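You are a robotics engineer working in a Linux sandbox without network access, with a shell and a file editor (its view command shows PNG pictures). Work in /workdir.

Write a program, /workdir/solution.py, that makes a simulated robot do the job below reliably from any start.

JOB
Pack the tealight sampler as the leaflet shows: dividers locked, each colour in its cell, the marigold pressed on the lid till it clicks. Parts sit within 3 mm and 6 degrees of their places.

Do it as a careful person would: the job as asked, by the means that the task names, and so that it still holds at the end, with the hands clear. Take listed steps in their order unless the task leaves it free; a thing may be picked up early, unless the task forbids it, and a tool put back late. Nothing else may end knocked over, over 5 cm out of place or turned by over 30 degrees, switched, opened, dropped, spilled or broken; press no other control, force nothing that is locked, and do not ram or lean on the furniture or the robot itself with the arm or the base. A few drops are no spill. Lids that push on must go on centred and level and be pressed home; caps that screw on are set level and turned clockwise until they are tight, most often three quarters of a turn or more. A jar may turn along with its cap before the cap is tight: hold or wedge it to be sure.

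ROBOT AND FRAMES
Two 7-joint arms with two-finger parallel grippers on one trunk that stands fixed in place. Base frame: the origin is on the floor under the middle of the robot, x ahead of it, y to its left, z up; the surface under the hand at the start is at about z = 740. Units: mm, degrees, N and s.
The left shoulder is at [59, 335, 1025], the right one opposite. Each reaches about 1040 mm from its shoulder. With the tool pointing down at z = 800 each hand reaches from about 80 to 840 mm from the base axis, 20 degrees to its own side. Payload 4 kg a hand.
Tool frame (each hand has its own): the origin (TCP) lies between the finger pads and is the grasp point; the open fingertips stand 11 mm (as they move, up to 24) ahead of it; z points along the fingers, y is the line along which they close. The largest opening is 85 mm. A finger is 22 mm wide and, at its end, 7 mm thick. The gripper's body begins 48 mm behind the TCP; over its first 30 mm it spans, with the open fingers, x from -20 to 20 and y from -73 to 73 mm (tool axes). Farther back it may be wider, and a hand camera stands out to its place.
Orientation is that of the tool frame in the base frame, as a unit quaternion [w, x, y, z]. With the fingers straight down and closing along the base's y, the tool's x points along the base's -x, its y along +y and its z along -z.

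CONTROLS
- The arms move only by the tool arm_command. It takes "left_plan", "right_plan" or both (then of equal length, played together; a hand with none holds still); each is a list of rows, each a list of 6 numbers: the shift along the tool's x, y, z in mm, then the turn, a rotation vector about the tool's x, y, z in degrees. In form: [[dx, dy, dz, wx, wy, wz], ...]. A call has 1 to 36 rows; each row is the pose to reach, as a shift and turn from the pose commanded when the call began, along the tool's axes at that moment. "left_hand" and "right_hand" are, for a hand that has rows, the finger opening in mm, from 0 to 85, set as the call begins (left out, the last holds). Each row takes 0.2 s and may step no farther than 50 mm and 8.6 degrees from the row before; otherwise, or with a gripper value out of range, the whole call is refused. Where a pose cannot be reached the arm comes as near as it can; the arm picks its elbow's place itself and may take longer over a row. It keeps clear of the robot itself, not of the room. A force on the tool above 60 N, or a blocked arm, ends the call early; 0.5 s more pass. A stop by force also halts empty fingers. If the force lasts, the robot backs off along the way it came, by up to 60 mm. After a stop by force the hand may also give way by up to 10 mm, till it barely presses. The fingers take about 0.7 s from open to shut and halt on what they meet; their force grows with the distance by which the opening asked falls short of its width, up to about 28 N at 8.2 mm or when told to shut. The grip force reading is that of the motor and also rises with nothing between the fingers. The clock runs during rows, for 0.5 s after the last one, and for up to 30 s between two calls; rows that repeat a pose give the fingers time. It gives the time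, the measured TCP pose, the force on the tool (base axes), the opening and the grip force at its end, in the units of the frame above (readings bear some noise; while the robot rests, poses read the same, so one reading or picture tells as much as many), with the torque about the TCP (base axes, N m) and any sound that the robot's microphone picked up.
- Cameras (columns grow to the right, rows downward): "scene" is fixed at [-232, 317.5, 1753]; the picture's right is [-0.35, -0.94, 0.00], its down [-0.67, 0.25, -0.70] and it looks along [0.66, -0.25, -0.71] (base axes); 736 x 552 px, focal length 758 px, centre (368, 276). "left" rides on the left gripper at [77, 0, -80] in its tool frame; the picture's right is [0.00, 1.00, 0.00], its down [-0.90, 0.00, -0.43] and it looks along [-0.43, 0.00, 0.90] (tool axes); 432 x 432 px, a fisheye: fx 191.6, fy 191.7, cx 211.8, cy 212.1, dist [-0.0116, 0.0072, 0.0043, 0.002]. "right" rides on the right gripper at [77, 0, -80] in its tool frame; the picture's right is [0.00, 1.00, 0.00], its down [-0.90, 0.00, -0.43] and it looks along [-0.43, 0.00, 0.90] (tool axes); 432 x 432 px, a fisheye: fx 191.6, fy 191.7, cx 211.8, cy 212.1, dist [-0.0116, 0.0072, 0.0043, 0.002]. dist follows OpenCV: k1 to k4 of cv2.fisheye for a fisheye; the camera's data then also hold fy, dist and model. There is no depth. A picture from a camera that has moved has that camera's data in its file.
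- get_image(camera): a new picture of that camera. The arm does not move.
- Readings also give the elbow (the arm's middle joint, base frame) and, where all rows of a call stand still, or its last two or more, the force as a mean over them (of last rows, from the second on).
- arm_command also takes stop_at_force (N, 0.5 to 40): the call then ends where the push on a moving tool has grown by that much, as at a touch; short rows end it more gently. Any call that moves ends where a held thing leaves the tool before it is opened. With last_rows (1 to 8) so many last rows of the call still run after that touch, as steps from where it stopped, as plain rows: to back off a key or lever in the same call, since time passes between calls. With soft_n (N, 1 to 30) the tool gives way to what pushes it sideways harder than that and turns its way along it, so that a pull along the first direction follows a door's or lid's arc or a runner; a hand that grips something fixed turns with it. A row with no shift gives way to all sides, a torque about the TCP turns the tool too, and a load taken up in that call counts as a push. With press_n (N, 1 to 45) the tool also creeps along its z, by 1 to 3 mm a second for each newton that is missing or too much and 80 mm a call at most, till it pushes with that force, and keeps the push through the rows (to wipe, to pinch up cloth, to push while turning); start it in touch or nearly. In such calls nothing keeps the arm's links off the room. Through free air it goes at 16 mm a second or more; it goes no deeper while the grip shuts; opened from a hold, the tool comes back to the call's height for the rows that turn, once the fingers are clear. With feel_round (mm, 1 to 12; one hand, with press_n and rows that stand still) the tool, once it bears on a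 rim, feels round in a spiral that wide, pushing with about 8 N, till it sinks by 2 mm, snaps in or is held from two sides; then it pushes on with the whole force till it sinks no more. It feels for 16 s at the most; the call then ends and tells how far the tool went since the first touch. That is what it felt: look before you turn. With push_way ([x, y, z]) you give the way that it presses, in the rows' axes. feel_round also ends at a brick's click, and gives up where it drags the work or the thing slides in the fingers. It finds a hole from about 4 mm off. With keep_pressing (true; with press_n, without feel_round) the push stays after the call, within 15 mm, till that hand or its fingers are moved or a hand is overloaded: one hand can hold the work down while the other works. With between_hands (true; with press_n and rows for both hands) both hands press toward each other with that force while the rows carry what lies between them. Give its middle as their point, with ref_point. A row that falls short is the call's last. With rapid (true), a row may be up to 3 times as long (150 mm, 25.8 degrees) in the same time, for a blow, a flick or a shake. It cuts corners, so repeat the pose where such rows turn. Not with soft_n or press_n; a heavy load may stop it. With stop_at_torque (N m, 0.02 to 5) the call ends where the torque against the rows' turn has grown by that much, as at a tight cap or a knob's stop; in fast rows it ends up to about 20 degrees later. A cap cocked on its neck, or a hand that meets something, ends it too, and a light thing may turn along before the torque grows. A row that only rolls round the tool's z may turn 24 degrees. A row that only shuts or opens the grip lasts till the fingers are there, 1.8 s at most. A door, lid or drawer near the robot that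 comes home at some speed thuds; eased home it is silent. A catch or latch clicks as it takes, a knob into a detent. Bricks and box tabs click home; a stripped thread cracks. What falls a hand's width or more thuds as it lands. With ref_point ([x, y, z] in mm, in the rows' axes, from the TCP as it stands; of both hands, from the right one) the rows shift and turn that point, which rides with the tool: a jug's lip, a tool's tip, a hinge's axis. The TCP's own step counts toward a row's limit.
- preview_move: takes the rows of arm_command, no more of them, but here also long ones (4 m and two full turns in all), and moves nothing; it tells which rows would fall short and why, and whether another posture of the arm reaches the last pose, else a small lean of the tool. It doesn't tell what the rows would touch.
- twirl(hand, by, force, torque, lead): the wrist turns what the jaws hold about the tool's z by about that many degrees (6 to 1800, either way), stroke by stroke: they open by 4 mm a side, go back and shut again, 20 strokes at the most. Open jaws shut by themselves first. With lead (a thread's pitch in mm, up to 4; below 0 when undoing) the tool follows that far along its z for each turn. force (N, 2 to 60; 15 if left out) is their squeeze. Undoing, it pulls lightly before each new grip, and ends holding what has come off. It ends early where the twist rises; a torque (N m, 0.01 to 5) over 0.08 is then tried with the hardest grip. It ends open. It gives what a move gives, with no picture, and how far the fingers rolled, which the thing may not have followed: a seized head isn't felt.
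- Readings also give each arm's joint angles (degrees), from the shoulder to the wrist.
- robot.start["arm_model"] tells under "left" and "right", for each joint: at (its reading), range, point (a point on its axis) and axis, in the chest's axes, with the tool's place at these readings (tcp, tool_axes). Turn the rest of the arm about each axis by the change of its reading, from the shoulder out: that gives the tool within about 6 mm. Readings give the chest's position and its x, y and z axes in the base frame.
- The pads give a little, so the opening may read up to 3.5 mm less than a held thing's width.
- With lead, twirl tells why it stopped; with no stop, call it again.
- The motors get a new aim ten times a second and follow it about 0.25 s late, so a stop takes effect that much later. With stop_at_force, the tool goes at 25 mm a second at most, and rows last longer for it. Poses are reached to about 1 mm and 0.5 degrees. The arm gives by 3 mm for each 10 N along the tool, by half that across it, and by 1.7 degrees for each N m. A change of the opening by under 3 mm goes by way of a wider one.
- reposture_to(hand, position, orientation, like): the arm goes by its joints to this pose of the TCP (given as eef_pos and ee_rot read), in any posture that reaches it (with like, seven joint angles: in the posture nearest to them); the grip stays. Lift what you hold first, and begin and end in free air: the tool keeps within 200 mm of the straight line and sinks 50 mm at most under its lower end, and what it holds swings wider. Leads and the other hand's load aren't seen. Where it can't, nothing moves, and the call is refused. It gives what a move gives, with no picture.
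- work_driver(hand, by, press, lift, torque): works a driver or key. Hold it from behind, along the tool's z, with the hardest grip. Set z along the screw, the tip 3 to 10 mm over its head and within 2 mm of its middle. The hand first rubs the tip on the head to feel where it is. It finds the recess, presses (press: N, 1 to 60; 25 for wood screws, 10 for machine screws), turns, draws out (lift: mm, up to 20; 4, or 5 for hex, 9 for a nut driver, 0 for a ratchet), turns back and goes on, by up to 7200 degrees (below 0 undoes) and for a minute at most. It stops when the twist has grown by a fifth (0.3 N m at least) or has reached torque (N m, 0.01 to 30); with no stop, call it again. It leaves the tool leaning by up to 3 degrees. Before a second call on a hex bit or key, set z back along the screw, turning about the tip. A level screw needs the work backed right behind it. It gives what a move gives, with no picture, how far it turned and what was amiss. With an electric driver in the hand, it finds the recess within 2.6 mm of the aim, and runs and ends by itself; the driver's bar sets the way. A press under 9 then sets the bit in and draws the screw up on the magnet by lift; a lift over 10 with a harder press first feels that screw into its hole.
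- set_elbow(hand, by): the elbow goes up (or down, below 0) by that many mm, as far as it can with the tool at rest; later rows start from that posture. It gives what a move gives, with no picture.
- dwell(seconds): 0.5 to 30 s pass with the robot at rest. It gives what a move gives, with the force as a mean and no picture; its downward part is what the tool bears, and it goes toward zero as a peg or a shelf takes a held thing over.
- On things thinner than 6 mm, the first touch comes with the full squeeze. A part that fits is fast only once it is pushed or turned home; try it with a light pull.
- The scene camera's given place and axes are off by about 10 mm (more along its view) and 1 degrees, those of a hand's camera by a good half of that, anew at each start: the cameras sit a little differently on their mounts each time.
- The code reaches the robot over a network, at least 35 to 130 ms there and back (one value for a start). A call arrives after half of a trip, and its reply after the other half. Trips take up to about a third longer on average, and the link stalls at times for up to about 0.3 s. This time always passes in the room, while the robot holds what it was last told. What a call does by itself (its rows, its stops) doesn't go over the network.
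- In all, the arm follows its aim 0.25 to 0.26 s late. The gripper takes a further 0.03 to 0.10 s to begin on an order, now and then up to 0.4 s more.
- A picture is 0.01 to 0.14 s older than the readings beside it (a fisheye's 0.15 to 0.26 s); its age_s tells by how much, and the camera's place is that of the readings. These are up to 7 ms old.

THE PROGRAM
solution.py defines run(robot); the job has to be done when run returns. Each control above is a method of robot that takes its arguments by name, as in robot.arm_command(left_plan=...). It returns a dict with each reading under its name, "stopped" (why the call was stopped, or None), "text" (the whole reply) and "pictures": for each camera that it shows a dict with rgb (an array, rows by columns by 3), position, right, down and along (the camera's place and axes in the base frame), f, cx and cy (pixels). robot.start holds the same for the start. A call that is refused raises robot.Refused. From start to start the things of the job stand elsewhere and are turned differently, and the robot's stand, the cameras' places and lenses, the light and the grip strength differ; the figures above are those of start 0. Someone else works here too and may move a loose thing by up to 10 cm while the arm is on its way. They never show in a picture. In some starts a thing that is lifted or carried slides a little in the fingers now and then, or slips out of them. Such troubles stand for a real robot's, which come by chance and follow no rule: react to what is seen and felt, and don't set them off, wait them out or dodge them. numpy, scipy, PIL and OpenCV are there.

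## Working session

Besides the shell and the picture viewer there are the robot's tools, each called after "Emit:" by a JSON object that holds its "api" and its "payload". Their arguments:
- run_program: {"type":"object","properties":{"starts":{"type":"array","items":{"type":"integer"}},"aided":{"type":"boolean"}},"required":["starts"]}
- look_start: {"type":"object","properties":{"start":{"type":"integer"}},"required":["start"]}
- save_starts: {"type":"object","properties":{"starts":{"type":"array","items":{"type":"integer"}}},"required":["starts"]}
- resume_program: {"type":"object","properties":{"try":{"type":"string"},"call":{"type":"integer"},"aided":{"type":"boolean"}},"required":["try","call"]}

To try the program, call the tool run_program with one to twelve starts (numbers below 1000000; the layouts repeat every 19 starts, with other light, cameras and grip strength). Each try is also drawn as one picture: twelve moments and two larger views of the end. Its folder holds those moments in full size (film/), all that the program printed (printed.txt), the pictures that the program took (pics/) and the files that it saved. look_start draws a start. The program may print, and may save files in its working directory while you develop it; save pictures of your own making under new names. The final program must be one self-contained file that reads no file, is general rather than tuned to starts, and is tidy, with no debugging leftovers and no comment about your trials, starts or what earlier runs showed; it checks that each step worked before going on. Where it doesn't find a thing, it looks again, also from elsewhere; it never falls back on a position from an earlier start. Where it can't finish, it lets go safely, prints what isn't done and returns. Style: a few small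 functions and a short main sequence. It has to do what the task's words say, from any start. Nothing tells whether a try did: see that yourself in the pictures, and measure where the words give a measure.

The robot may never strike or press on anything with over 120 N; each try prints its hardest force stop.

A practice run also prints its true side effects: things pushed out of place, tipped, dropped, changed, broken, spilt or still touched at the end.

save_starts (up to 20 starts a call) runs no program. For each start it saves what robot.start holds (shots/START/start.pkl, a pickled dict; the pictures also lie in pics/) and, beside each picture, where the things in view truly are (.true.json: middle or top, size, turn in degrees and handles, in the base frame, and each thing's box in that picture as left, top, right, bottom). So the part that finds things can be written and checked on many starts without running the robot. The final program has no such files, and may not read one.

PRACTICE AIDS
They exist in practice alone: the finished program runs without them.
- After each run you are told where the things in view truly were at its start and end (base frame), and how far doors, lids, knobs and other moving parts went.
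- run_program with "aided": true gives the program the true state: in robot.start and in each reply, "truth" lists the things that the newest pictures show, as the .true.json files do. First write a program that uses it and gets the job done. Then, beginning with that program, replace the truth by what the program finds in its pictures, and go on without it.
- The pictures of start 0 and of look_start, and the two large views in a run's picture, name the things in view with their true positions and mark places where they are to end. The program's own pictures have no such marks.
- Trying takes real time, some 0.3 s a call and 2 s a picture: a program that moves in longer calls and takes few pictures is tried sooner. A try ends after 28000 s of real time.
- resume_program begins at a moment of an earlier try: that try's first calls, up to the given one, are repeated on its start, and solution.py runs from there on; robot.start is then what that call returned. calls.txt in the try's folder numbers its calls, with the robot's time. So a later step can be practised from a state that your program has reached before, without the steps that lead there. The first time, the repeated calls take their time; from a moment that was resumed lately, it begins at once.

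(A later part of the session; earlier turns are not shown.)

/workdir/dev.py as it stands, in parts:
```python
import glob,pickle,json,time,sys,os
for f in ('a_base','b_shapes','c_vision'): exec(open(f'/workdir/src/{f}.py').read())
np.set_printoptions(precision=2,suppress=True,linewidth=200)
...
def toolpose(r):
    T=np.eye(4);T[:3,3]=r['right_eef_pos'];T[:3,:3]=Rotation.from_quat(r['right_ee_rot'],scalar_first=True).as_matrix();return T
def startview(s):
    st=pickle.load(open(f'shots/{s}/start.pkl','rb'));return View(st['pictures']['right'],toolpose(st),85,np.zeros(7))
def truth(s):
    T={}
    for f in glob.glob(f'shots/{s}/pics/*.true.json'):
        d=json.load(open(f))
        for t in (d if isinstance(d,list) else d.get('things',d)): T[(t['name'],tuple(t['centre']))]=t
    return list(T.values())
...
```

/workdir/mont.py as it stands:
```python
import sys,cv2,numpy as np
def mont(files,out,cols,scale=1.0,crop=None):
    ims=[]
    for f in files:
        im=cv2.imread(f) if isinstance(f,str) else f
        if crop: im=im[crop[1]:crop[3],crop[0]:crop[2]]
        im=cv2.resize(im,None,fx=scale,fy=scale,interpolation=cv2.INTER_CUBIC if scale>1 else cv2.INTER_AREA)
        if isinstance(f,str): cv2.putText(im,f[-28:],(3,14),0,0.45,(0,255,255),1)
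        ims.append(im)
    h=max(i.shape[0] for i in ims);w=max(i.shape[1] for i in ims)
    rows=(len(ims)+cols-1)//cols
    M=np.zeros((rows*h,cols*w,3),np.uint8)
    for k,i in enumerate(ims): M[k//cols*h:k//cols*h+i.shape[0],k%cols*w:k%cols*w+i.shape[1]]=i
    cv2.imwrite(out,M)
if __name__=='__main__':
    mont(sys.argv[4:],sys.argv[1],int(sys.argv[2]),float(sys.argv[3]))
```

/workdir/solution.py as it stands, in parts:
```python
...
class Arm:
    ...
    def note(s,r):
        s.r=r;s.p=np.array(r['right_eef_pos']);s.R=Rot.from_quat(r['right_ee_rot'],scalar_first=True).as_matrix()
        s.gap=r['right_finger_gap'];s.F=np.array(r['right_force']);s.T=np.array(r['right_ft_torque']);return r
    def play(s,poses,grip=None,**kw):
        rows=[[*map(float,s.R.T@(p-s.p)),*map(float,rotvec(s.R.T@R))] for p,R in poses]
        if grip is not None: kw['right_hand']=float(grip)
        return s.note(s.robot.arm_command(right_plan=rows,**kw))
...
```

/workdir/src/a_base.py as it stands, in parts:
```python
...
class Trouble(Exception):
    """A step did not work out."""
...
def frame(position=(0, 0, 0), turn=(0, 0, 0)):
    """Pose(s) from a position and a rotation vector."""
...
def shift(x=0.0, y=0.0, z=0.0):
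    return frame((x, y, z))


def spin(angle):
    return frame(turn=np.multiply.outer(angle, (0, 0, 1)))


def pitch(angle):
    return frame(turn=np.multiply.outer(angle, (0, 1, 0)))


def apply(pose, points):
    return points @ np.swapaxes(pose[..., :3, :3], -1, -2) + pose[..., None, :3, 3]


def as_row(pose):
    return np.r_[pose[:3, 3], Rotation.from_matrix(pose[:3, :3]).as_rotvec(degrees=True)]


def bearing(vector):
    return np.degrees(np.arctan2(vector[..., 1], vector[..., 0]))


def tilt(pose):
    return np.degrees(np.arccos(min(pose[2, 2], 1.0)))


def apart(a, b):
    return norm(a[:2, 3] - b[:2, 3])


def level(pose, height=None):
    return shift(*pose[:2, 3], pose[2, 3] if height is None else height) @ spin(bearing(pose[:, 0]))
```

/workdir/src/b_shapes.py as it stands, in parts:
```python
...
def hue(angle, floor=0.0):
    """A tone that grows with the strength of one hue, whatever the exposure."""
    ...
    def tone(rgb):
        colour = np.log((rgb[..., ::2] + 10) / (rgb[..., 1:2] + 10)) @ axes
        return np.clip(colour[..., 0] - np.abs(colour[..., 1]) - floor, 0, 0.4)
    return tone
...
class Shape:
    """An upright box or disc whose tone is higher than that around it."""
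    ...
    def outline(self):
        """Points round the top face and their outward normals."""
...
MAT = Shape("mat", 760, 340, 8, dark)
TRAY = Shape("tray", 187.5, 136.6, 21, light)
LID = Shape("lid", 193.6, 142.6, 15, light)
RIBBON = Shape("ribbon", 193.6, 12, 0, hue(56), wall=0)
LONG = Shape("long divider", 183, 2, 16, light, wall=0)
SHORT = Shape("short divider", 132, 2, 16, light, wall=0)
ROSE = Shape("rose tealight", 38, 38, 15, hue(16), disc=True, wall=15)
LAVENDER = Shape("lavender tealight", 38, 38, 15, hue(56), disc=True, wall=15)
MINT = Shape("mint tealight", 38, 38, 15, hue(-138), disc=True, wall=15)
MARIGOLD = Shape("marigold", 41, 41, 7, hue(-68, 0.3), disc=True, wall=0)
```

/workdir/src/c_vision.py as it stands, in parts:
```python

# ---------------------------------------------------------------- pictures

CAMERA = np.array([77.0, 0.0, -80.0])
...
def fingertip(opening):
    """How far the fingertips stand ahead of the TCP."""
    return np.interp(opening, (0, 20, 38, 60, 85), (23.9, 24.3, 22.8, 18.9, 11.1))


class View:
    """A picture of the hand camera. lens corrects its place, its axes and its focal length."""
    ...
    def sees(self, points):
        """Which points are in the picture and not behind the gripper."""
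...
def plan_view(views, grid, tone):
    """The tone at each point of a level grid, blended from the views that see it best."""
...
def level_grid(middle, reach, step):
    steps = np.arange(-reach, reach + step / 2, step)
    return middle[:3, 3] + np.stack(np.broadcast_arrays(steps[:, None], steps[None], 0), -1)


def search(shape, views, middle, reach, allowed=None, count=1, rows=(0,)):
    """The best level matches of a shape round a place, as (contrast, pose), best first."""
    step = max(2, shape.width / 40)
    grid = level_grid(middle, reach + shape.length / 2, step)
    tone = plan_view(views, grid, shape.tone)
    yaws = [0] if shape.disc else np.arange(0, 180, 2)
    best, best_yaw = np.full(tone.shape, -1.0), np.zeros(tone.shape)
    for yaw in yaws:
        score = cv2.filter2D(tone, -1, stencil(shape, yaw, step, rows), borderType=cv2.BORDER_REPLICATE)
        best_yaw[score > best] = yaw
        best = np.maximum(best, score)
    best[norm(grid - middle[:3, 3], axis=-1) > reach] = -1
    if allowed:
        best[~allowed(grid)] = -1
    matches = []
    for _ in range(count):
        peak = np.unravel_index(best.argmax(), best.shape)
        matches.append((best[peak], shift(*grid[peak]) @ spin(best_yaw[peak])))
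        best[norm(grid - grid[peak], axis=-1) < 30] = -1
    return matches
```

```bash
cd /workdir/src; python3 - <<'EOF'
import re
s=open('b_shapes.py').read()
s=s.replace("colour[..., 0] - np.abs(colour[..., 1]) - floor","colour[..., 0] - 1.3 * np.abs(colour[..., 1]) - floor").replace("hue(16)","hue(10)").replace("hue(-68, 0.3)","hue(-70, 0.3)")
s+='''BOW = Shape("bow", 70, 22, 18, light)
TEALIGHTS = (ROSE, LAVENDER, MINT)
RACKS = {SHORT: (Shape("rack", 96, 110, 9, light), (-42, 0, 42)),
         LONG: (Shape("rack", 140, 64, 9, light), (-20, 20))}

# Places of the things' top faces in the tray's frame, as the leaflet shows them.
TRAY_TOP = MAT_TOP + TRAY.height
FLOOR = 2.4 - TRAY.height
SLOTS = {LONG: [shift(0, y, FLOOR + 16) for y in (22.2, -22.2)],
         SHORT: [shift(x, 0, FLOOR + 16) @ spin(90) for x in (0, -45.3, 45.3)]}
PATTERN = ((ROSE, LAVENDER, MINT, ROSE),
           (LAVENDER, MINT, MINT, LAVENDER),
           (ROSE, MINT, LAVENDER, ROSE))
CELLS = [(colour, shift(x, y, FLOOR + 15)) for y, row in zip((44.8, 0, -44.8), PATTERN)
         for x, colour in zip((-69, -22.7, 22.7, 69), row)]
LID_PLACE = shift(z=1.5)
STUD = np.array([62.0, 38.5, 0.0])


@dataclass(eq=False)
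class Thing:
    shape: Shape
    pose: np.ndarray

    def outside(self, points):
        return self.shape.outside(apply(inv(self.pose), points))

    def distance(self, points):
        """How far points lie beside the thing or above it."""
        local = apply(inv(self.pose), points)
        return np.maximum(self.shape.outside(local), local[..., 2])

    def corners(self):
        top = self.shape.outline()[0]
        return apply(self.pose, np.vstack([top, top - (0, 0, self.shape.height)]))

'''
open('b_shapes.py','w').write(s)
s=open('c_vision.py').read()
s=s.replace("np.arange(0, 180, 2)","np.arange(0, 180, 3)").replace("step = max(2, shape.width / 40)","step = max(2, shape.width / 40, min(reach, shape.length) / 60)")
open('c_vision.py','w').write(s)
EOF
cat > d_arm.py <<'EOF'

# ---------------------------------------------------------------- the arm

SHOULDER = np.array([60.0, -330.0, 1025.0])
UPPER_ARM, FOREARM, WRIST_TO_TCP = 421.0, 314.5, 309.5
NEAREST, FARTHEST = 255.0, 728.0
OUT_OF_REACH = 1000.0


def pointing_down(heading, lean=0.0):
    """A tool whose camera side faces the heading and whose fingers lean that way by lean."""
    return spin(heading) @ pitch(-lean) @ frame(turn=(180, 0, 0))


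def wrist(pose):
    return pose[..., :3, 3] - WRIST_TO_TCP * pose[..., :3, 2] - SHOULDER


def joints(pose):
    """The six angles that bring the tool to a pose with the elbow straight up."""
    reach = wrist(pose)
    span = np.clip(norm(reach, axis=-1), 150, UPPER_ARM + FOREARM - 0.01)
    elbow = np.degrees(np.arccos((span ** 2 - UPPER_ARM ** 2 - FOREARM ** 2) / (2 * UPPER_ARM * FOREARM)))
    lift = np.degrees(np.arccos(reach[..., 2] / norm(reach, axis=-1))
                      - np.arccos((span ** 2 + UPPER_ARM ** 2 - FOREARM ** 2) / (2 * UPPER_ARM * span)))
    rest = pitch(-lift - elbow) @ spin(-bearing(reach)) @ pose @ spin(180)
    bend = np.degrees(np.arccos(np.clip(rest[..., 2, 2], -1, 1)))
    roll = bearing(rest[..., 2, :2] * (-1, 1))
    return np.stack([bearing(reach), lift, elbow, bearing(rest[..., 2]), bend, roll], -1)


def tool_pose(angles):
    pan, lift, elbow, twist, bend, roll = angles.T
    return (shift(*SHOULDER) @ spin(pan) @ pitch(lift) @ shift(z=UPPER_ARM) @ pitch(elbow) @ shift(z=FOREARM)
            @ spin(twist) @ pitch(bend) @ spin(roll - 180) @ shift(z=WRIST_TO_TCP))


def strain(pose):
    """Nought for an easy pose, growing towards the arm's limits, OUT_OF_REACH or more past them."""
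    span = norm(wrist(pose), axis=-1)
    twist, bend, roll = np.moveaxis(np.abs(joints(pose)[..., 3:]), -1, 0)
    used = np.array([1 + (span - FARTHEST) / 40, 1 + (NEAREST - span) / 50, (32 - bend) / 20,
                     (bend - 95) / 18, (twist - 60) / 80, (roll - 70) / 75]).clip(0)
    return (used ** 2 + OUT_OF_REACH * (used > 1.001)).sum(0)


def within_reach(poses):
    """The poses, shifted on the level until the wrist can get there."""
    reach = wrist(poses)
    out = norm(reach[..., :2], axis=-1)
    limits = [np.sqrt(np.maximum(span ** 2 - reach[..., 2] ** 2, 1)) for span in (NEAREST, FARTHEST)]
    return frame(reach * (1, 1, 0) * (np.clip(out, *limits) / out - 1)[..., None]) @ poses


def hand_points(opening):
    """Points on the hand's skin, in the tool frame."""
    tip, half = fingertip(opening), opening / 2
    rings = np.array([(11, half, tip), (11, half + 7, tip), (11, half + 9, tip - 12), (11, half + 12, tip - 25),
                      (14, half + 30, tip - 45), (20, half + 31, -48), (38, 40, -78), (42, 42, -160), (45, 45, -300)])
    camera = [CAMERA + (x, y, z) for x in (-20, 22) for y in (-22, 22) for z in (-20, 18)]
    return np.vstack([rings * (x, y, 1) for x in (-1, 0, 1) for y in (-1, 1)] + camera)


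def measured_pose(reply, side):
    turn = Rotation.from_quat(np.roll(reply[side + "_ee_rot"], -1)).as_rotvec(degrees=True)
    return frame(reply[side + "_eef_pos"], turn)


def in_steps(poses, step):
    """A path through the poses, from the second on, in steps that one row may take."""
    path = []
    for start, end in zip(poses, poses[1:]):
        row = as_row(inv(start) @ end)
        count = int(max(norm(row[:3]) / step, norm(row[3:]) / 8)) + 1
        path += [start @ frame(row[:3] * k / count, row[3:] * k / count) for k in range(1, count + 1)]
    return path


class Hand:
    """The right hand. load is the thing it holds, with its pose in the tool frame."""

    def __init__(self, robot):
        self.robot, self.lens, self.load = robot, np.zeros(7), None
        self.note(robot.start)

    def note(self, reply):
        self.pose, self.opening = measured_pose(reply, "right"), reply["right_finger_gap"]
        self.stopped, self.heard = reply.get("stopped"), reply.get("heard") or ""

    def follow(self, poses, step=45, opening=None, **options):
        path = in_steps([self.pose, *poses], step)
        if opening is not None:
            options["right_hand"] = float(opening)
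        for first in range(0, len(path), 36):
            rows = [as_row(inv(self.pose) @ pose).tolist() for pose in path[first:first + 36]]
            self.note(self.robot.arm_command(right_plan=rows, **options))
            if self.load and self.opening < 0.5 * GRIPS[self.load.shape].width:
                shape, self.load = self.load.shape, None
                raise Trouble(f"the {shape.name} left the fingers")
            if self.stopped:
                break

    def settle(self, pose):
        """Goes to a pose nearby and trims what the joints' play leaves over."""
        self.follow([pose, pose], step=10)
        for _ in range(2):
            error = as_row(inv(self.pose) @ pose)
            if norm(error[:3]) < 0.5 and norm(error[3:]) < 0.25:
                break
            self.follow([self.pose @ frame(0.6 * error[:3], 0.6 * error[3:])] * 2)

    def touch(self, pose, force=4):
        """Creeps to a pose, but stops on what it meets. Gives the height that is left."""
        self.follow([pose], step=2.5, stop_at_force=force)
        return self.pose[2, 3] - pose[2, 3]

    def set_fingers(self, opening):
        self.follow([self.pose] * 2, opening=opening)

    def reposture(self, pose):
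        pan, lift, elbow, twist, bend, roll = joints(pose).tolist()
        self.note(self.robot.reposture_to(
            hand="right", position=pose[:3, 3].tolist(), like=[pan, lift, 0, elbow, -twist, bend, -roll],
            orientation=np.roll(Rotation.from_matrix(pose[:3, :3]).as_quat(), 1).tolist()))

    def look(self):
        return View(self.robot.get_image(camera="right")["pictures"]["right"], self.pose, self.opening, self.lens)

    def points(self):
        return np.vstack([hand_points(self.opening)] + ([self.load.corners()] if self.load else []))


def park_left_arm(robot):
    """Swings the left hand round its shoulder, away from the bench."""
    start, shoulder = measured_pose(robot.start, "left"), SHOULDER * (1, -1, 1)
    arm = start[:3, 3] - shoulder
    shares = np.linspace(0, 1, 25)[1:]
    radii = np.interp(shares, (0, 0.4), (norm(arm[:2]), 340))
    heights = np.interp(shares, (0, 0.3), (arm[2], 50))
    path = [shift(*shoulder) @ spin(bearing(arm) + share * (70 - bearing(arm))) @ shift(radius, 0, height)
            @ spin(-bearing(arm)) @ shift(*-start[:3, 3]) @ start
            for share, radius, height in zip(shares, radii, heights)]
    robot.arm_command(left_plan=[as_row(inv(start) @ pose).tolist() for pose in path])

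EOF
cat > e_bench.py <<'EOF'

# ---------------------------------------------------------------- the bench

CARRY_HEIGHT = 797.0
LEAFLET_FOOT, LEAFLET_LEAN = 180.0, np.radians(25)
LEVEL_SLACK, FREE_SLACK = (6, 6, 0, 0, 0, 3), (5, 5, 4, 4, 4, 3)


def vantage(target, tools, distance):
    """Tool poses, turned as given, whose camera looks on a target from about straight above."""
    angle = np.clip(np.arcsin(tools[..., 2, 0]), np.radians(-10), np.radians(17))
    sight = np.stack([-np.sin(angle), 0 * angle, np.cos(angle)], -1)
    return frame(target[:3, 3] - tools[..., :3, 3]) @ tools @ frame(-CAMERA - distance * sight)


class Bench:
    """What is known to lie where, and moves of the hand that keep clear of it."""

    def __init__(self, robot):
        self.hand = Hand(robot)
        self.mat = self.tray = self.lid = None
        self.racks, self.loose = [], []

    def leaflet_gap(self, points):
        """How far points lie before the leaflet, which leans back behind the mat's far edge."""
        local = apply(inv(self.mat.pose), points)
        return ((LEAFLET_FOOT - local[..., 1]) * np.cos(LEAFLET_LEAN)
                + (local[..., 2] + MAT.height) * np.sin(LEAFLET_LEAN))

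    def effort(self, poses, opening, obstacles):
        """A cost of tool poses: for the arm's strain, for tight spots and for turning far."""
        points = apply(poses, hand_points(opening))
        gaps = [thing.distance(points).min(-1) for thing in obstacles]
        gaps = np.array(gaps + [self.leaflet_gap(points).min(-1) - 8])
        turning = 1 - poses[..., :3, 0] @ self.hand.pose[:3, 0]
        return strain(poses) + (((8 - gaps).clip(0) / 4) ** 2).sum(0) + 0.3 * turning

    def cleared(self, poses):
        """The poses, raised until hand and load pass over everything."""
        points = apply(poses, self.hand.points())
        rise = np.maximum(CARRY_HEIGHT - points[..., 2], (10 - self.leaflet_gap(points)) / np.sin(LEAFLET_LEAN))
        return within_reach(frame(np.multiply.outer(rise.max(-1).clip(0), (0, 0, 1))) @ poses)

    def travel(self, goal, opening=None):
        """Goes up, over by the joints and down to a pose."""
        hand = self.hand
        start, end = self.cleared(np.array([hand.pose, goal]))
        count = int(max(norm(end[:3, 3] - start[:3, 3]) / 28, norm(as_row(inv(start) @ end)[3:]) / 5)) + 2
        shares = (1 - np.cos(np.linspace(0, np.pi, count + 1))) / 2
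        path = tool_pose(joints(start) + shares[:, None] * (joints(end) - joints(start)))
        path[:, 2, 3] = start[2, 3] + shares * (end[2, 3] - start[2, 3])
        hand.follow([*self.cleared(path), goal, goal], opening=opening)
        error = as_row(inv(hand.pose) @ goal)
        if hand.stopped or norm(error[:3]) > 12 or norm(error[3:]) > 4:
            raise Trouble("the arm did not get where it was sent")

    def look_from(self, pose):
        self.travel(self.cleared(pose), None if self.hand.load else 85)
        return self.hand.look()

    def look_at(self, target, distance, heading=0.0, lean=0.0):
        """A view of a target; heading counts from the way from the shoulder to it."""
        leans = np.arange(-40, 55, 5)
        wanted = vantage(target, pointing_down(bearing(target[:3, 3] - SHOULDER) + heading, leans), distance)
        poses = self.cleared(wanted)
        shifted = norm(poses[:, :3, 3] - wanted[:, :3, 3], axis=1)
        return self.look_from(poses[np.argmin(strain(poses) + ((leans - lean) / 15) ** 2 + (shifted / 40) ** 2)])

    def overview(self, heading=0.0):
        """Views of the whole mat and its surroundings."""
        spots = [self.mat.pose @ shift(x) for x in (-360, -120, 120, 360)]
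        if apart(spots[-1], self.hand.pose) < apart(spots[0], self.hand.pose):
            spots.reverse()
        across = bearing(self.mat.pose[:, 1])
        return [self.look_at(spot, 340, across - bearing(spot[:3, 3] - SHOULDER) + heading) for spot in spots]

    def open_ground(self, points, *others):
        """Which points lie on or by the mat, and not on the given things."""
        local = apply(inv(self.mat.pose), points)
        free = (np.abs(local[..., 0]) < 600) & (local[..., 1] > -240) & (self.leaflet_gap(points) > -30)
        for thing in filter(None, others):
            free &= thing.outside(points) > 10
        return free

    def obstacles(self, *left_out):
        things = [self.tray, self.lid, *self.racks, *self.loose]
        return [thing for thing in things if thing and thing not in left_out]

    def resting(self, shape, pose):
        """How a disc lies at this spot: on the mat, on the table or leaning on the mat's edge."""
        local = (inv(self.mat.pose) @ pose)[:3, 3]
        beyond, radius = MAT.outside(local), shape.length / 2
        if not 1 < beyond < radius + 1:
            return level(pose, shape.height + (MAT_TOP if beyond <= 1 else TABLE_TOP))
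        past = np.abs(local[:2]) - (MAT.length / 2, MAT.width / 2)
        outward = bearing(self.mat.pose[:, 0]) + bearing(past.clip(0) * np.sign(local[:2]))
        slope = np.arcsin(MAT.height / (radius + beyond - 2))
        top = TABLE_TOP + radius * np.sin(slope) + shape.height * np.cos(slope)
        return shift(*pose[:2, 3], top) @ spin(outward) @ pitch(np.degrees(slope))

    def find_mat(self, start_view):
        views = [start_view]
        for turn in (-35, 10, 55, None):
            (contrast, pose), = search(MAT, views, shift(550, -200, MAT_TOP), 450)
            pose, quality = fit(MAT, pose, views, (10, 10, 0, 0, 0, 3))
            if contrast > 0.12 and quality > 0.35:
                self.mat = Thing(MAT, pose if pose[:2, 1] @ pose[:2, 3] > 0 else pose @ spin(180))
                return
            if turn is not None:
                self.hand.reposture(shift(*SHOULDER) @ spin(turn) @ shift(430, 0, 50) @ pointing_down(0, 20))
                views = views[1:] + [self.hand.look()]
        raise Trouble("the mat was not found")

    def find_lid(self, views):
        (contrast, pose), = search(RIBBON, views, level(self.mat.pose, MAT_TOP + 14), 600, self.open_ground)
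        if contrast < 0.1:
            raise Trouble("the lid was not found")
        self.lid = Thing(LID, pose)

    def find_tray(self, views, middle, reach):
        (contrast, pose), = search(TRAY, views, level(middle, TRAY_TOP - 4), reach,
                                   lambda points: self.open_ground(points, self.lid))
        if contrast < 0.1:
            raise Trouble("the tray was not found")
        if self.tray and pose[:3, 0] @ self.tray.pose[:3, 0] < 0:
            pose = pose @ spin(180)
        self.tray = Thing(TRAY, level(pose, TRAY_TOP))

    def find_dividers(self, views):
        self.racks, self.loose = [], []
        for shape, (rack, rows) in RACKS.items():
            def allowed(points):
                inner = self.mat.outside(points) < -30
                return inner & np.all([thing.outside(points) > 40 for thing in self.obstacles()], axis=0)
            (contrast, pose), = search(shape, views, level(self.mat.pose, MAT_TOP + 13), 400, allowed, rows=rows)
            if contrast < 0.05:
                raise Trouble(f"the {shape.name}s were not found")
            self.racks.append(Thing(rack, level(pose, MAT_TOP + rack.height)))
            self.loose += [Thing(shape, level(pose, MAT_TOP + 20) @ shift(y=row)) for row in rows]

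    def find_discs(self, views, middle, reach):
        """Renews what is known of the tealights and the marigold round a place."""
        def in_sight(thing):
            return apart(thing.pose, middle) < reach - 5 and any(view.sees(thing.corners()).all() for view in views)

        self.loose = [thing for thing in self.loose if not (thing.shape.disc and in_sight(thing))]
        for shape in (*TEALIGHTS, MARIGOLD):
            known = [thing for thing in self.loose if thing.shape is shape]
            for contrast, pose in search(shape, views, level(middle, MAT_TOP + 6), reach, count=6,
                                         allowed=lambda points: self.open_ground(points, self.tray, self.lid, *known)):
                if contrast > (0.06 if shape is MARIGOLD else 0.15):
                    self.loose.append(Thing(shape, self.resting(shape, pose)))

    def calibrate(self):
        """Finds how the camera really sits on the hand, from views of the tray's rim."""
        self.find_tray([self.look_at(self.tray.pose, 260)], self.tray.pose, 130)
        views = [self.look_at(self.tray.pose, *stance) for stance in
                 ((250, -80, 15), (160, -80, -20), (150, -10, 0), (160, 75, 30), (190, 80, -25))]
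        pose, quality = fit(TRAY, self.tray.pose, views, (20, 20, 1, 0, 0, 5), (16, 12, 8, 5, 3, 2, 2), calibrate=True)
        if quality < 0.8:
            self.hand.lens[:] = 0
            raise Trouble("the views of the tray do not agree")
        self.tray.pose = pose

    def survey(self):
        views = self.overview()
        self.find_lid(views)
        self.find_tray(views, self.mat.pose, 400)
        self.calibrate()
        self.mat.pose = fit(MAT, self.mat.pose, views, (10, 10, 0, 0, 0, 3))[0]
        self.find_dividers(views)
        self.find_discs(views, self.mat.pose, 640)

    def measure_tray(self, tool=None):
        """Measures the tray anew, from a tool turned as given, and seeks it if it was moved."""
        for _ in range(3):
            view = (self.look_at(self.tray.pose, 170) if tool is None
                    else self.look_from(vantage(self.tray.pose, tool, 170)))
            pose, quality = fit(TRAY, self.tray.pose, [view], LEVEL_SLACK)
            if quality > 0.7:
                self.tray.pose = pose
                return view
            self.find_tray([self.look_at(self.tray.pose, 300)], self.tray.pose, 150)
        raise Trouble("the tray could not be measured")

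EOF
cat > f_steps.py <<'EOF'

# ---------------------------------------------------------------- picking and placing

@dataclass(frozen=True)
class Grip:
    width: float  # between the pads when they hold
    opening: float  # to come down with
    depth: float  # of the fingertips under the thing's top face
    release: float  # opening to let go with
    play: tuple  # how the thing may sit off in the fingers


GRIPS = {LONG: Grip(2, 18, 8, 12, (3, 0.7, 0, 0, 0, 0.4)),
         SHORT: Grip(2, 18, 8, 12, (3, 0.7, 0, 0, 0, 0.4)),
         LID: Grip(17, 44, -3, 34, (4, 1, 2, 1, 3, 1.5)),
         MARIGOLD: Grip(41, 56, 5.5, 52, (3, 1, 0, 0, 0, 0)),
         **{colour: Grip(38, 50, 6.5, 46, (3, 1, 0, 0, 0, 0)) for colour in TEALIGHTS}}


def turns(shape):
    """The turns about its upright axis that leave a thing as it is."""
    return spin(np.arange(0, 360, 10 if shape.disc else 180))


def hold_of(shape, lean):
    """The tool's pose in the frame of a thing that it grips with that lean."""
    grip, aside = GRIPS[shape], np.clip(0.4 * lean, -9, 9)
    depth = grip.depth - (11 - abs(aside)) * np.sin(np.radians(abs(lean)))
    return shift(z=-depth) @ pointing_down(0, lean) @ shift(aside, 0, -fingertip(grip.width))


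def easiest_release(bench, shape, goal, hold):
    """Cost and pose of the tool that best brings a thing, held so, to its goal."""
    tools = goal @ turns(shape) @ hold
    bow = [Thing(BOW, bench.lid.pose @ shift(z=BOW.height))] if shape is MARIGOLD else []
    costs = bench.effort(tools, GRIPS[shape].release, bow)
    return costs.min(), tools[costs.argmin()]


def plan_grasp(bench, thing, goal):
    """The turn of the thing's frame, the hold on it and the skew that suit both pick and goal."""
    shape, options = thing.shape, []
    obstacles = bench.obstacles(thing, *(bench.racks if shape in RACKS else ()))
    for lean in range(-40, 60, 5):
        hold = hold_of(shape, lean)
        later = easiest_release(bench, shape, goal, hold)[0] + (lean / 30) ** 2
        for skew in range(-45, 50, 5) if shape is LID else (0,):
            costs = bench.effort(thing.pose @ turns(shape) @ spin(skew) @ hold, GRIPS[shape].opening, obstacles)
            options.append((costs.min() + later + (skew / 8) ** 2, turns(shape)[costs.argmin()], hold, skew))
    cost, turn, hold, skew = min(options, key=lambda option: option[0])
    if cost >= OUT_OF_REACH:
        raise Trouble(f"the {shape.name} is out of reach")
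    return turn, hold, spin(skew)


def measure(bench, thing, views):
    """Refines the pose of a thing that lies on the bench."""
    shape, slack = thing.shape, LEVEL_SLACK
    if shape.disc:
        near_edge = -5 < bench.mat.outside(thing.pose[None, :3, 3])[0] < shape.length / 2 + 8
        slack = (5, 5, 4, 10, 10, 0) if near_edge and len(views) > 1 else (5, 5, 0, 0, 0, 0)
    elif shape is LID:
        slack = FREE_SLACK
    pose, quality = fit(shape, thing.pose, views, slack)
    if quality < 0.4:
        raise Trouble(f"the {shape.name} is not where it was")
    thing.pose = bench.resting(shape, pose) if shape.disc and len(views) == 1 else pose


def nearest(bench, shape, place):
    things = [thing for thing in (*bench.loose, bench.lid) if thing.shape is shape]
    if not things:
        raise Trouble(f"no {shape.name} is in sight")
    return min(things, key=lambda thing: apart(thing.pose, place))


def inspect(bench, thing, goal):
    """Looks at a thing from close above. Gives it, or the one of its kind that now lies nearest."""
    for _ in range(3):
        turn, hold, skew = plan_grasp(bench, thing, goal)
        expected = thing.pose
        view = bench.look_from(vantage(expected, expected @ turn @ skew @ hold, 200 if thing.shape is LID else 150))
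        bench.find_discs([view], expected, 125)
        thing = nearest(bench, thing.shape, expected)
        if apart(thing.pose, expected) < 25:
            measure(bench, thing, [view])
            return thing, view
    raise Trouble(f"the {thing.shape.name} could not be pinned down")


def pick(bench, shape, place):
    """Takes up a thing of that shape, in a hold that suits its place in the tray's frame."""
    hand, grip, goal = bench.hand, GRIPS[shape], bench.tray.pose @ place
    thing, view = inspect(bench, nearest(bench, shape, goal), goal)
    turn, hold, skew = plan_grasp(bench, thing, goal)
    thing.pose = thing.pose @ turn
    above = shift(z=24 if shape is LID else grip.depth + 8)
    bench.travel(above @ thing.pose @ skew @ hold, grip.opening)
    measure(bench, thing, [view, hand.look()])
    grasp = thing.pose @ skew @ hold
    hand.settle(above @ grasp)
    if hand.touch(grasp) > 2.5:
        raise Trouble(f"the fingers met something on their way to the {shape.name}")
    hand.set_fingers(0)
    if abs(hand.opening - grip.width) > min(4, 0.5 * grip.width):
        raise Trouble(f"the {shape.name} was not gripped well")
    off = (inv(hand.pose) @ grasp)[:3, 3] * (1, 0, 1)
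    hand.load = Thing(shape, frame(off) @ inv(hold))
    if thing in bench.loose:
        bench.loose.remove(thing)
    hand.follow([shift(z=18) @ hand.pose], step=5)
    measure_load(bench, bench.look_from(hand.pose))


def measure_load(bench, view):
    load = bench.hand.load
    pose, quality = fit(load.shape, view.tool @ load.pose, [view], GRIPS[load.shape].play)
    if quality > 0.4:
        load.pose = inv(view.tool) @ pose


def aim(bench, place):
    """Measures the tray and gives the tool pose that puts the load at a place in its frame."""
    load = bench.hand.load
    bench.measure_tray(easiest_release(bench, load.shape, bench.tray.pose @ place, inv(load.pose))[1])
    cost, tool = easiest_release(bench, load.shape, bench.tray.pose @ place, inv(load.pose))
    if cost >= OUT_OF_REACH:
        raise Trouble(f"the place for the {load.shape.name} is out of reach")
    return tool


def seat(bench, place, entry, beyond):
    """Lowers the load from entry mm over its place to beyond mm past it, unless it bears before."""
    hand = bench.hand
    for nudge in (0, 0, 2, -2, 4, -4):
        home = aim(bench, place)
        home = frame(nudge * np.cross(home[:3, 1], (0, 0, -1))) @ home
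        bench.travel(shift(z=entry) @ home)
        hand.settle(shift(z=entry) @ home)
        if hand.touch(shift(z=-beyond) @ home) < beyond + 2.5:
            return
    raise Trouble(f"the {hand.load.shape.name} does not go into its place")


def let_go(bench):
    hand = bench.hand
    load, hand.load = hand.load, None
    hand.set_fingers(GRIPS[load.shape].release)
    hand.follow([bench.cleared(hand.pose)], step=10)


def confirm(bench, shape, place):
    """Checks in a picture that a thing sits at its place in the tray."""
    view = bench.measure_tray(bench.hand.pose)
    pose, quality = fit(shape, bench.tray.pose @ place, [view], (2, 2, 0, 0, 0, 0 if shape.disc else 1), (4, 3, 2))
    if quality < 0.4 or apart(pose, bench.tray.pose @ place) > 4:
        print("doubt", shape.name, quality)


# ---------------------------------------------------------------- the steps of the leaflet

def lock_divider(bench, shape, slot):
    pick(bench, shape, slot)
    seat(bench, slot, entry=22, beyond=4)
    bench.hand.touch(shift(z=-8) @ bench.hand.pose, force=12)
    let_go(bench)
    confirm(bench, shape, slot)


def fill_cell(bench, colour, cell):
    release = shift(*cell[:2, 3], GRIPS[colour].depth + 1)
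    pick(bench, colour, release)
    seat(bench, release, entry=11, beyond=0)
    let_go(bench)
    confirm(bench, colour, cell)


def close_lid(bench):
    pick(bench, LID, LID_PLACE)
    seat(bench, LID_PLACE, entry=19, beyond=4)
    bench.hand.touch(shift(z=-10) @ bench.hand.pose, force=15)
    let_go(bench)
    bench.lid.pose = bench.tray.pose @ LID_PLACE


def find_stud(bench):
    """The stud's foot in the lid's frame: of its two possible corners, the one that shows brass."""
    measure(bench, bench.lid, [bench.look_at(bench.lid.pose, 190)])
    darkness = []
    for corner in (STUD, -STUD):
        spot = bench.lid.pose @ shift(*corner[:2], 3)
        view = bench.look_at(spot, 140)
        patch = plan_view([view], level_grid(spot, 9, 0.5), light)
        darkness.append(1 - ndimage.gaussian_filter(patch, 3)[14:23, 14:23].min() / np.percentile(patch, 80))
    print(darkness)
    return (STUD, -STUD)[np.argmax(darkness)]


def press_marigold(bench):
    hand = bench.hand
    place = shift(*find_stud(bench)[:2], MARIGOLD.height)
    pick(bench, MARIGOLD, inv(bench.tray.pose) @ bench.lid.pose @ place)
    tool = easiest_release(bench, MARIGOLD, bench.lid.pose @ place, inv(hand.load.pose))[1]
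    measure(bench, bench.lid, [bench.look_from(vantage(bench.lid.pose, tool, 190))])
    home = easiest_release(bench, MARIGOLD, bench.lid.pose @ place, inv(hand.load.pose))[1]
    bench.travel(shift(z=10) @ home)
    hand.settle(shift(z=10) @ home)
    hand.look()
    hand.touch(shift(z=-2) @ home, force=3)
    if not hand.heard:
        hand.follow([hand.pose] * 8, press_n=18, feel_round=5, push_way=(-hand.pose[2, :3]).tolist())
    if not hand.heard:
        raise Trouble("the marigold did not click")
    let_go(bench)
    bench.look_at(bench.lid.pose, 190)


def attempt(step, bench, *arguments):
    for tries_left in (2, 1, 0):
        try:
            return step(bench, *arguments)
        except Trouble as trouble:
            print("Trouble:", trouble)
            if not tries_left:
                raise
            if bench.hand.load:
                raise
            bench.hand.set_fingers(bench.hand.opening + 12 if bench.hand.opening < 70 else 85)
            bench.look_at(bench.hand.pose @ shift(z=30), 200)
            views = bench.overview()
            bench.find_discs(views, bench.mat.pose, 640)


def run(robot):
    bench = Bench(robot)
    hand = bench.hand
    start_view = View(robot.start["pictures"]["right"], hand.pose, hand.opening, hand.lens)
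    try:
        park_left_arm(robot)
        bench.find_mat(start_view)
        hand.reposture(shift(*SHOULDER) @ spin(bearing(hand.pose[:3, 3] - SHOULDER)) @ shift(400, 0, 40) @ pointing_down(0))
        bench.survey()
        for shape, slots in SLOTS.items():
            for slot in slots:
                attempt(lock_divider, bench, shape, slot)
        for colour in TEALIGHTS:
            for cell in (cell for wanted, cell in CELLS if wanted is colour):
                attempt(fill_cell, bench, colour, cell)
        attempt(close_lid, bench)
        attempt(press_marigold, bench)
    except Trouble as trouble:
        print("Not done:", trouble)
EOF
cat > z_harness.py <<'EOF'


# ======== development harness
import pickle as _pk, time as _tm, traceback as _tb
np.set_printoptions(precision=1,suppress=True,linewidth=220)
_LOG=open('log.txt','w');_S={'n':0,'truth':None,'clock':0,'views':{},'fits':[],'bench':None,'q':None}
def _log(*a): print('%4d %4.0f'%(_S['n'],_S['clock']),*a,file=_LOG,flush=True)
def _xyy(T): return np.r_[T[:3,3],bearing(T[:,0]),tilt(T)]
class _Proxy:
    def __init__(s,r): s._r=r;s.start=r.start;s.Refused=r.Refused
    def __getattr__(s,name):
        f=getattr(s._r,name)
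        def call(**kw):
            _S['n']+=1
            r=f(**kw);_S['clock']=r.get('clock',_S['clock'])
            if r.get('truth'): _S['truth']=r['truth']
            if 'right_joint angles' in r:_S['q']=np.array(r['right_joint angles'])
            if r.get('heard'): _log('   HEARD',r['heard'],r.get('the right tool went since the first touch',''))
            if r.get('stopped') and 'as much as was asked' not in r['stopped']: _log('   STOP',r['stopped'][:150])
            if 'right_force' in r and norm(r['right_force'])>6: _log('   FORCE',r['right_force'])
            return r
        return call
def _near(shape,T):
    L=[t for t in _S['truth'] or [] if shape.name in t['name']]
    if not L: return None
    c=(T@shift(z=-shape.height/2))[:3,3];t=min(L,key=lambda t:norm(t['centre']-c))
    return 'vs true %s yaw %.1f tilt %s'%(c-t['centre'],0 if shape.disc else (bearing(T[:,0])-t['yaw']+90)%180-90,t.get('tilt'))
_fit=fit
def fit(shape,pose,views,slack,*a,**k):
    lens=views[0].lens.copy()
    T,q=_fit(shape,pose,views,slack,*a,**k)
    import sys;who=sys._getframe(1).f_code.co_name
    _S['fits'].append(dict(who=who,shape=shape.name,pose=pose,views=[getattr(v,'n',0) for v in views],slack=slack,a=a,k=k,out=T,q=q,lens=lens))
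    _log('  fit',who,shape.name,'q%.2f'%q,_xyy(T),'d',as_row(inv(pose)@T),_near(shape,T) or '',np.round(views[0].lens,2).tolist() if k.get('calibrate') else '')
    return T,q
_search=search
def search(shape,views,middle,reach,*a,**k):
    m=_search(shape,views,middle,reach,*a,**k)
    if reach>200 or not shape.disc:_log('  search',shape.name,' '.join('%.2f(%.0f,%.0f)'%(c,*T[:2,3]) for c,T in m))
    return m
def _wrap(cls,name,after):
    f=getattr(cls,name)
    def g(s,*a,**k):
        r=f(s,*a,**k);after(s,r,*a,**k);return r
    setattr(cls,name,g)
def _looked(h,v):
    v.n=_S['n'];_S['views'][v.n]=dict(pic={k:x for k,x in v.picture.items() if k!='rgb'},tool=v.tool,opening=v.opening,truth=_S['truth'],load=h.load and (h.load.shape.name,h.load.pose))
_wrap(Hand,'look',_looked)
_wrap(Hand,'touch',lambda h,r,pose,force=4:_log('  touch',force,'left %.1f'%r,'stopped' if h.stopped else '','err',as_row(inv(pose)@h.pose),'gap',h.opening,'q',_S['q'].round().astype(int)))
_plan=plan_grasp
def plan_grasp(bench,thing,goal):
    r=_plan(bench,thing,goal);T=thing.pose@r[0]@r[2]@r[1]
    _log('  plan lean %.0f skew %.0f'%(np.degrees(np.arcsin(r[1][2,0])),bearing(r[2][:,0])),'span %.0f'%norm(wrist(T)),'effort %.1f'%bench.effort(T[None],GRIPS[thing.shape].opening,bench.obstacles(thing,*bench.racks))[0]);return r
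_pick=pick
def pick(bench,shape,place):
    _log('PICK',shape.name);return _pick(bench,shape,place)
_ti=Trouble.__init__
def _tinit(s,*a): _ti(s,*a);_log('TROUBLE',*a)
Trouble.__init__=_tinit
_wrap(Bench,'__init__',lambda b,r,*a:_S.update(bench=b))
_run=run
def run(robot):
    try: _run(_Proxy(robot))
    finally: _pk.dump(dict(views=_S['views'],fits=_S['fits'],lens=_S['bench'].hand.lens),open('dev.pkl','wb'))
EOF
cd ..; cat > build.sh <<'EOF'
#!/bin/bash
cd /workdir; cat src/[a-g]_*.py > clean.py
if [ "$1" = clean ]; then cp clean.py solution.py; else cat clean.py src/z_harness.py $1 > solution.py; fi
python3 -m py_compile solution.py; wc -l clean.py
EOF
chmod +x build.sh; ./build.sh; sed -i "s/for f in ('a_base','b_shapes','c_vision'): exec(open(f'\/workdir\/src\/{f}.py').read())/for f in sorted(glob.glob('\/workdir\/src\/[a-g]_*.py')): exec(compile(open(f).read(),f,'exec'))/" dev.py
cat > t3.py <<'EOF'
from dev import *
class R: pass
T=shift(500,-300,800)@pointing_down(30,20);print(joints(T),abs(tool_pose(joints(T)[None])[0]-T).max())
for s in range(19):
    r=R();r.start=pickle.load(open(f'shots/{s}/start.pkl','rb'));b=Bench(r);b.find_mat(startview(s))
    tr=truth(s);t=[t for t in tr if 'tray' in t['name']][0];b.tray=Thing(TRAY,shift(*t['centre'][:2],769)@spin(t['yaw']))
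    b.hand.pose=shift(450,-300,900)@pointing_down(0)
    names={x.name:x for x in GRIPS}
    b.loose=[Thing(names[t['name']],shift(*t['centre'][:2],t['centre'][2]+8)@spin(t['yaw'])) for t in tr if 'tray' not in t['name']]
    out=[];t0=time.time()
    for th in b.loose:
        sh=th.shape;o=[]
        for g in (SLOTS[sh] if sh in SLOTS else [c for w,c in CELLS if w is sh][:1]):
            try: o.append('%.0f'%np.degrees(np.arcsin(plan_grasp(b,th,b.tray.pose@g)[1][2,0])))
            except Trouble: o.append('X')
        out.append('/'.join(o))
    print(s,' '.join(out),'%.1fs'%(time.time()-t0))
EOF
python3 t3.py
```

```text
895 clean.py
[ -3.77  32.46 124.49  60.79  12.58 -92.34] 2.2737367544323206e-13
0 10/0 10/0 5/0/5 5/5/5 10/10/10 5 10 10 5 10 10 10 35 25 15 1.7s
1 -15/-15 -10/-10 -5/-5/-5 0/0/0 0/0/0 -20 0 -30 -10 -5 -40 -10 0 -5 -10 1.8s
2 -15/-15 -10/-10 -5/-5/-5 0/0/0 0/0/0 -30 0 0 -25 0 -5 -10 -10 -10 -20 1.8s
3 -10/-10 -10/-10 0/0/0 0/0/0 0/0/0 -15 0 0 -5 -40 0 0 -10 -35 -10 1.5s
4 -10/-10 -5/-5 0/0/0 0/0/0 0/0/0 0 -40 0 -5 0 -10 5 0 0 -10 1.5s
5 -15/-15 -10/-10 -5/-5/-5 0/-5/0 0/-5/0 -5 -5 0 -5 -5 0 -40 -25 -10 -15 1.4s
6 -20/-20 -15/-15 -5/-5/-5 -5/-5/-5 0/0/0 -35 -5 -15 0 -15 -5 -5 -30 0 -5 1.9s
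7 10/10 10/10 15/0/X 15/5/X 15/10/X 0 5 35 20 5 10 35 5 5 10 1.6s
8 15/15 15/15 35/10/X 35/10/X 35/15/X 5 15 20 20 15 40 25 15 5 20 1.8s
9 10/0 10/0 5/0/5 5/5/5 10/10/10 5 10 10 5 10 10 10 10 20 10 1.9s
10 0/0 0/0 -5/-5/-5 -5/-5/-5 -5/-5/-5 55 0 0 15 10 -5 0 20 30 -5 2.1s
11 15/5 15/5 10/5/15 10/5/15 10/10/15 5 10 15 15 10 15 15 10 35 15 2.2s
12 -15/-15 -10/-10 -5/-5/-5 -5/-5/-5 -5/-5/-5 -40 0 0 -5 -5 20 0 -15 -10 -5 1.9s
13 -15/-10 -10/-10 -5/-5/-5 0/0/0 0/0/0 -5 0 0 -5 0 -10 0 -5 -5 -5 1.9s
14 -15/-15 -10/-10 -5/-5/-5 0/0/0 0/0/0 -5 -35 -30 0 -5 -5 -5 -10 -20 -5 1.9s
15 -10/-10 -10/-10 0/0/0 0/0/0 0/0/0 -40 -5 0 -5 -5 5 -10 0 -10 -10 2.6s
16 10/20 10/20 10/15/5 10/15/5 10/15/10 10 5 50 10 5 0 0 5 10 5 2.8s
17 5/X 5/X 10/10/5 10/10/5 10/15/10 5 5 10 5 20 0 0 5 5 0 2.2s
18 -10/-10 -10/-10 0/0/0 0/0/0 0/0/0 0 -40 0 0 -35 -15 0 -10 -5 0 2.4s
```

Emit:
{"api": "run_program", "payload": {"starts": [4], "aided": true}}

```text
start 4: the program crashed; ended at 0 s after 1 calls; force stops 0; side effects: none; picture: runs/013_start4/film.png
truly, at the start (base frame, mm): sampler tray middle [550.0, -429.0, 758.0], turned -94.0 degrees; long divider middle [384.0, -400.0, 760.0], turned -90.0 degrees; long divider middle [424.0, -400.0, 760.0], turned -90.0 degrees; short divider middle [419.0, -573.0, 760.0], turned 0.0 degrees; short divider middle [419.0, -615.0, 760.0], turned 0.0 degrees; short divider middle [419.0, -657.0, 760.0], turned 0.0 degrees; rose tealight middle [603.0, -236.0, 756.0], turned -56.0 degrees; lavender tealight middle [686.0, -108.0, 754.0], turned 30.0 degrees; mint tealight middle [447.0, -13.0, 756.0], turned 115.0 degrees; rose tealight middle [325.0, -133.0, 755.0], turned -179.0 degrees; lavender tealight middle [506.0, -93.0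, 756.0], turned 105.0 degrees; mint tealight middle [324.0, -202.0, 755.0], turned 46.0 degrees; mint tealight middle [621.0, -154.0, 756.0], turned -161.0 degrees; lavender tealight middle [515.0, 1.0, 754.0], turned -67.0 degrees; rose tealight middle [349.0, -16.0, 756.0], turned 114.0 degrees; mint tealight middle [323.0, -347.0, 755.0], turned 4.0 degrees
truly, at the end (base frame, mm): sampler tray middle [550.0, -429.0, 758.0], turned -94.0 degrees; long divider middle [384.0, -400.0, 760.0], turned -90.0 degrees; long divider middle [424.0, -400.0, 760.0], turned -90.0 degrees; short divider middle [419.0, -573.0, 760.0], turned 0.0 degrees; short divider middle [419.0, -615.0, 760.0], turned 0.0 degrees; short divider middle [419.0, -657.0, 760.0], turned 0.0 degrees; rose tealight middle [603.0, -236.0, 756.0], turned -56.0 degrees; lavender tealight middle [686.0, -108.0, 754.0], turned 30.0 degrees; mint tealight middle [447.0, -13.0, 756.0], turned 115.0 degrees; rose tealight middle [325.0, -133.0, 755.0], turned -179.0 degrees; lavender tealight middle [506.0, -93.0, 756.0], turned 105.0 degrees; mint tealight middle [324.0, -202.0, 755.0], turned 46.0 degrees; mint tealight middle [621.0, -154.0, 756.0], turned -161.0 degrees; lavender tealight middle [515.0, 1.0, 754.0], turned -67.0 degrees; rose tealight middle [349.0, -16.0, 756.0], turned 114.0 degrees; mint tealight middle [323.0, -347.0, 755.0], turned 4.0 degrees
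Traceback (most recent call last):
  File "solution.py", line 958, in run
    try: _run(_Proxy(robot))
         ~~~~^^^^^^^^^^^^^^^
  File "solution.py", line 882, in run
    park_left_arm(robot)
    ~~~~~~~~~~~~~^^^^^^^
  File "solution.py", line 457, in park_left_arm
    robot.arm_command(left_plan=[as_row(inv(start) @ pose).tolist() for pose in path])
    ~~~~~~~~~~~~~~~~~^^^^^^^^^^^^^^^^^^^^^^^^^^^^^^^^^^^^^^^^^^^^^^^^^^^^^^^^^^^^^^^^^
  File "solution.py", line 910, in call
    r=f(**kw);_S['clock']=r.get('clock',_S['clock'])
Refused: row 1 steps farther than a row can; nothing moved
```

```bash
cd /workdir/src; python3 - <<'EOF'
s=open('d_arm.py').read()
s=s.replace('''def measured_pose(reply, side):
    turn = Rotation.from_quat(np.roll(reply[side + "_ee_rot"], -1)).as_rotvec(degrees=True)
    return frame(reply[side + "_eef_pos"], turn)


''','')
s=s.replace('''"""The right hand. load is the thing it holds, with its pose in the tool frame."""

    def __init__(self, robot):
        self.robot, self.lens, self.load = robot, np.zeros(7), None''','''"""One hand. load is the thing it holds, with its pose in the tool frame."""

    def __init__(self, robot, side):
        self.robot, self.side, self.lens, self.load = robot, side, np.zeros(7), None''')
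s=s.replace('''        self.pose, self.opening = measured_pose(reply, "right"), reply["right_finger_gap"]
''','''        turn = Rotation.from_quat(np.roll(reply[self.side + "_ee_rot"], -1)).as_rotvec(degrees=True)
        self.pose, self.opening = frame(reply[self.side + "_eef_pos"], turn), reply[self.side + "_finger_gap"]
''')
s=s.replace('options["right_hand"]','options[self.side + "_hand"]')
s=s.replace('''            rows = [as_row(inv(self.pose) @ pose).tolist() for pose in path[first:first + 36]]
            self.note(self.robot.arm_command(right_plan=rows, **options))''','''            options[self.side + "_plan"] = [as_row(inv(self.pose) @ pose).tolist() for pose in path[first:first + 36]]
            self.note(self.robot.arm_command(**options))''')
s=s.replace('hand="right"','hand=self.side').replace('''        return View(self.robot.get_image(camera="right")["pictures"]["right"], self.pose, self.opening, self.lens)''','''        picture = self.robot.get_image(camera=self.side)["pictures"][self.side]
        return View(picture, self.pose, self.opening, self.lens)''')
s=s.replace('''    start, shoulder = measured_pose(robot.start, "left"), SHOULDER * (1, -1, 1)
''','''    hand = Hand(robot, "left")
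    start, shoulder = hand.pose, SHOULDER * (1, -1, 1)
''').replace("np.linspace(0, 1, 25)[1:]","np.linspace(0, 1, 21)[1:]").replace('''    robot.arm_command(left_plan=[as_row(inv(start) @ pose).tolist() for pose in path])''','    hand.follow(path)')
open('d_arm.py','w').write(s)
s=open('e_bench.py').read().replace("Hand(robot)",'Hand(robot, "right")');open('e_bench.py','w').write(s)
EOF
cd ..; ./build.sh
```

```text
893 clean.py
```

Emit:
{"api": "run_program", "payload": {"starts": [4], "aided": true}}

```text
start 4: the program ran to its end; ended at 216 s after 124 calls; force stops 0; side effects: sampler short1 is still touched; picture: runs/014_start4/film.png
truly, at the start (base frame, mm): sampler tray middle [550.0, -429.0, 758.0], turned -94.0 degrees; long divider middle [384.0, -400.0, 760.0], turned -90.0 degrees; long divider middle [424.0, -400.0, 760.0], turned -90.0 degrees; short divider middle [419.0, -573.0, 760.0], turned 0.0 degrees; short divider middle [419.0, -615.0, 760.0], turned 0.0 degrees; short divider middle [419.0, -657.0, 760.0], turned 0.0 degrees; rose tealight middle [603.0, -236.0, 756.0], turned -56.0 degrees; lavender tealight middle [686.0, -108.0, 754.0], turned 30.0 degrees; mint tealight middle [447.0, -13.0, 756.0], turned 115.0 degrees; rose tealight middle [325.0, -133.0, 755.0], turned -179.0 degrees; lavender tealight middle [506.0, -93.0, 756.0], turned 105.0 degrees; mint tealight middle [324.0, -202.0, 755.0], turned 46.0 degrees; mint tealight middle [621.0, -154.0, 756.0], turned -161.0 degrees; lavender tealight middle [515.0, 1.0, 754.0], turned -67.0 degrees; rose tealight middle [349.0, -16.0, 756.0], turned 114.0 degrees; mint tealight middle [323.0, -347.0, 755.0], turned 4.0 degrees
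truly, at the end (base frame, mm): sampler tray middle [550.0, -429.0, 758.0], turned -95.0 degrees; long divider middle [572.0, -431.0, 759.0], turned -95.0 degrees; long divider middle [528.0, -427.0, 759.0], turned -95.0 degrees; short divider middle [544.0, -428.0, 774.0], turned -5.0 degrees; short divider middle [419.0, -615.0, 760.0], turned 0.0 degrees; short divider middle [419.0, -657.0, 760.0], turned 0.0 degrees; rose tealight middle [603.0, -236.0, 756.0], turned -56.0 degrees; lavender tealight middle [687.0, -108.0, 754.0], turned 30.0 degrees; mint tealight middle [447.0, -13.0, 756.0], turned 115.0 degrees; rose tealight middle [324.0, -133.0, 755.0], turned -179.0 degrees; lavender tealight middle [506.0, -93.0, 756.0], turned 105.0 degrees; mint tealight middle [323.0, -202.0, 755.0], turned 46.0 degrees; mint tealight middle [621.0, -154.0, 756.0], turned -161.0 degrees; lavender tealight middle [515.0, 1.0, 754.0], turned -67.0 degrees; rose tealight middle [349.0, -16.0, 756.0], turned 114.0 degrees; mint tealight middle [323.0, -347.0, 755.0], turned 4.0 degrees
doubt long divider 0.38333333333333336
Trouble: the short divider does not go into its place
Not done: the short divider does not go into its place
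```

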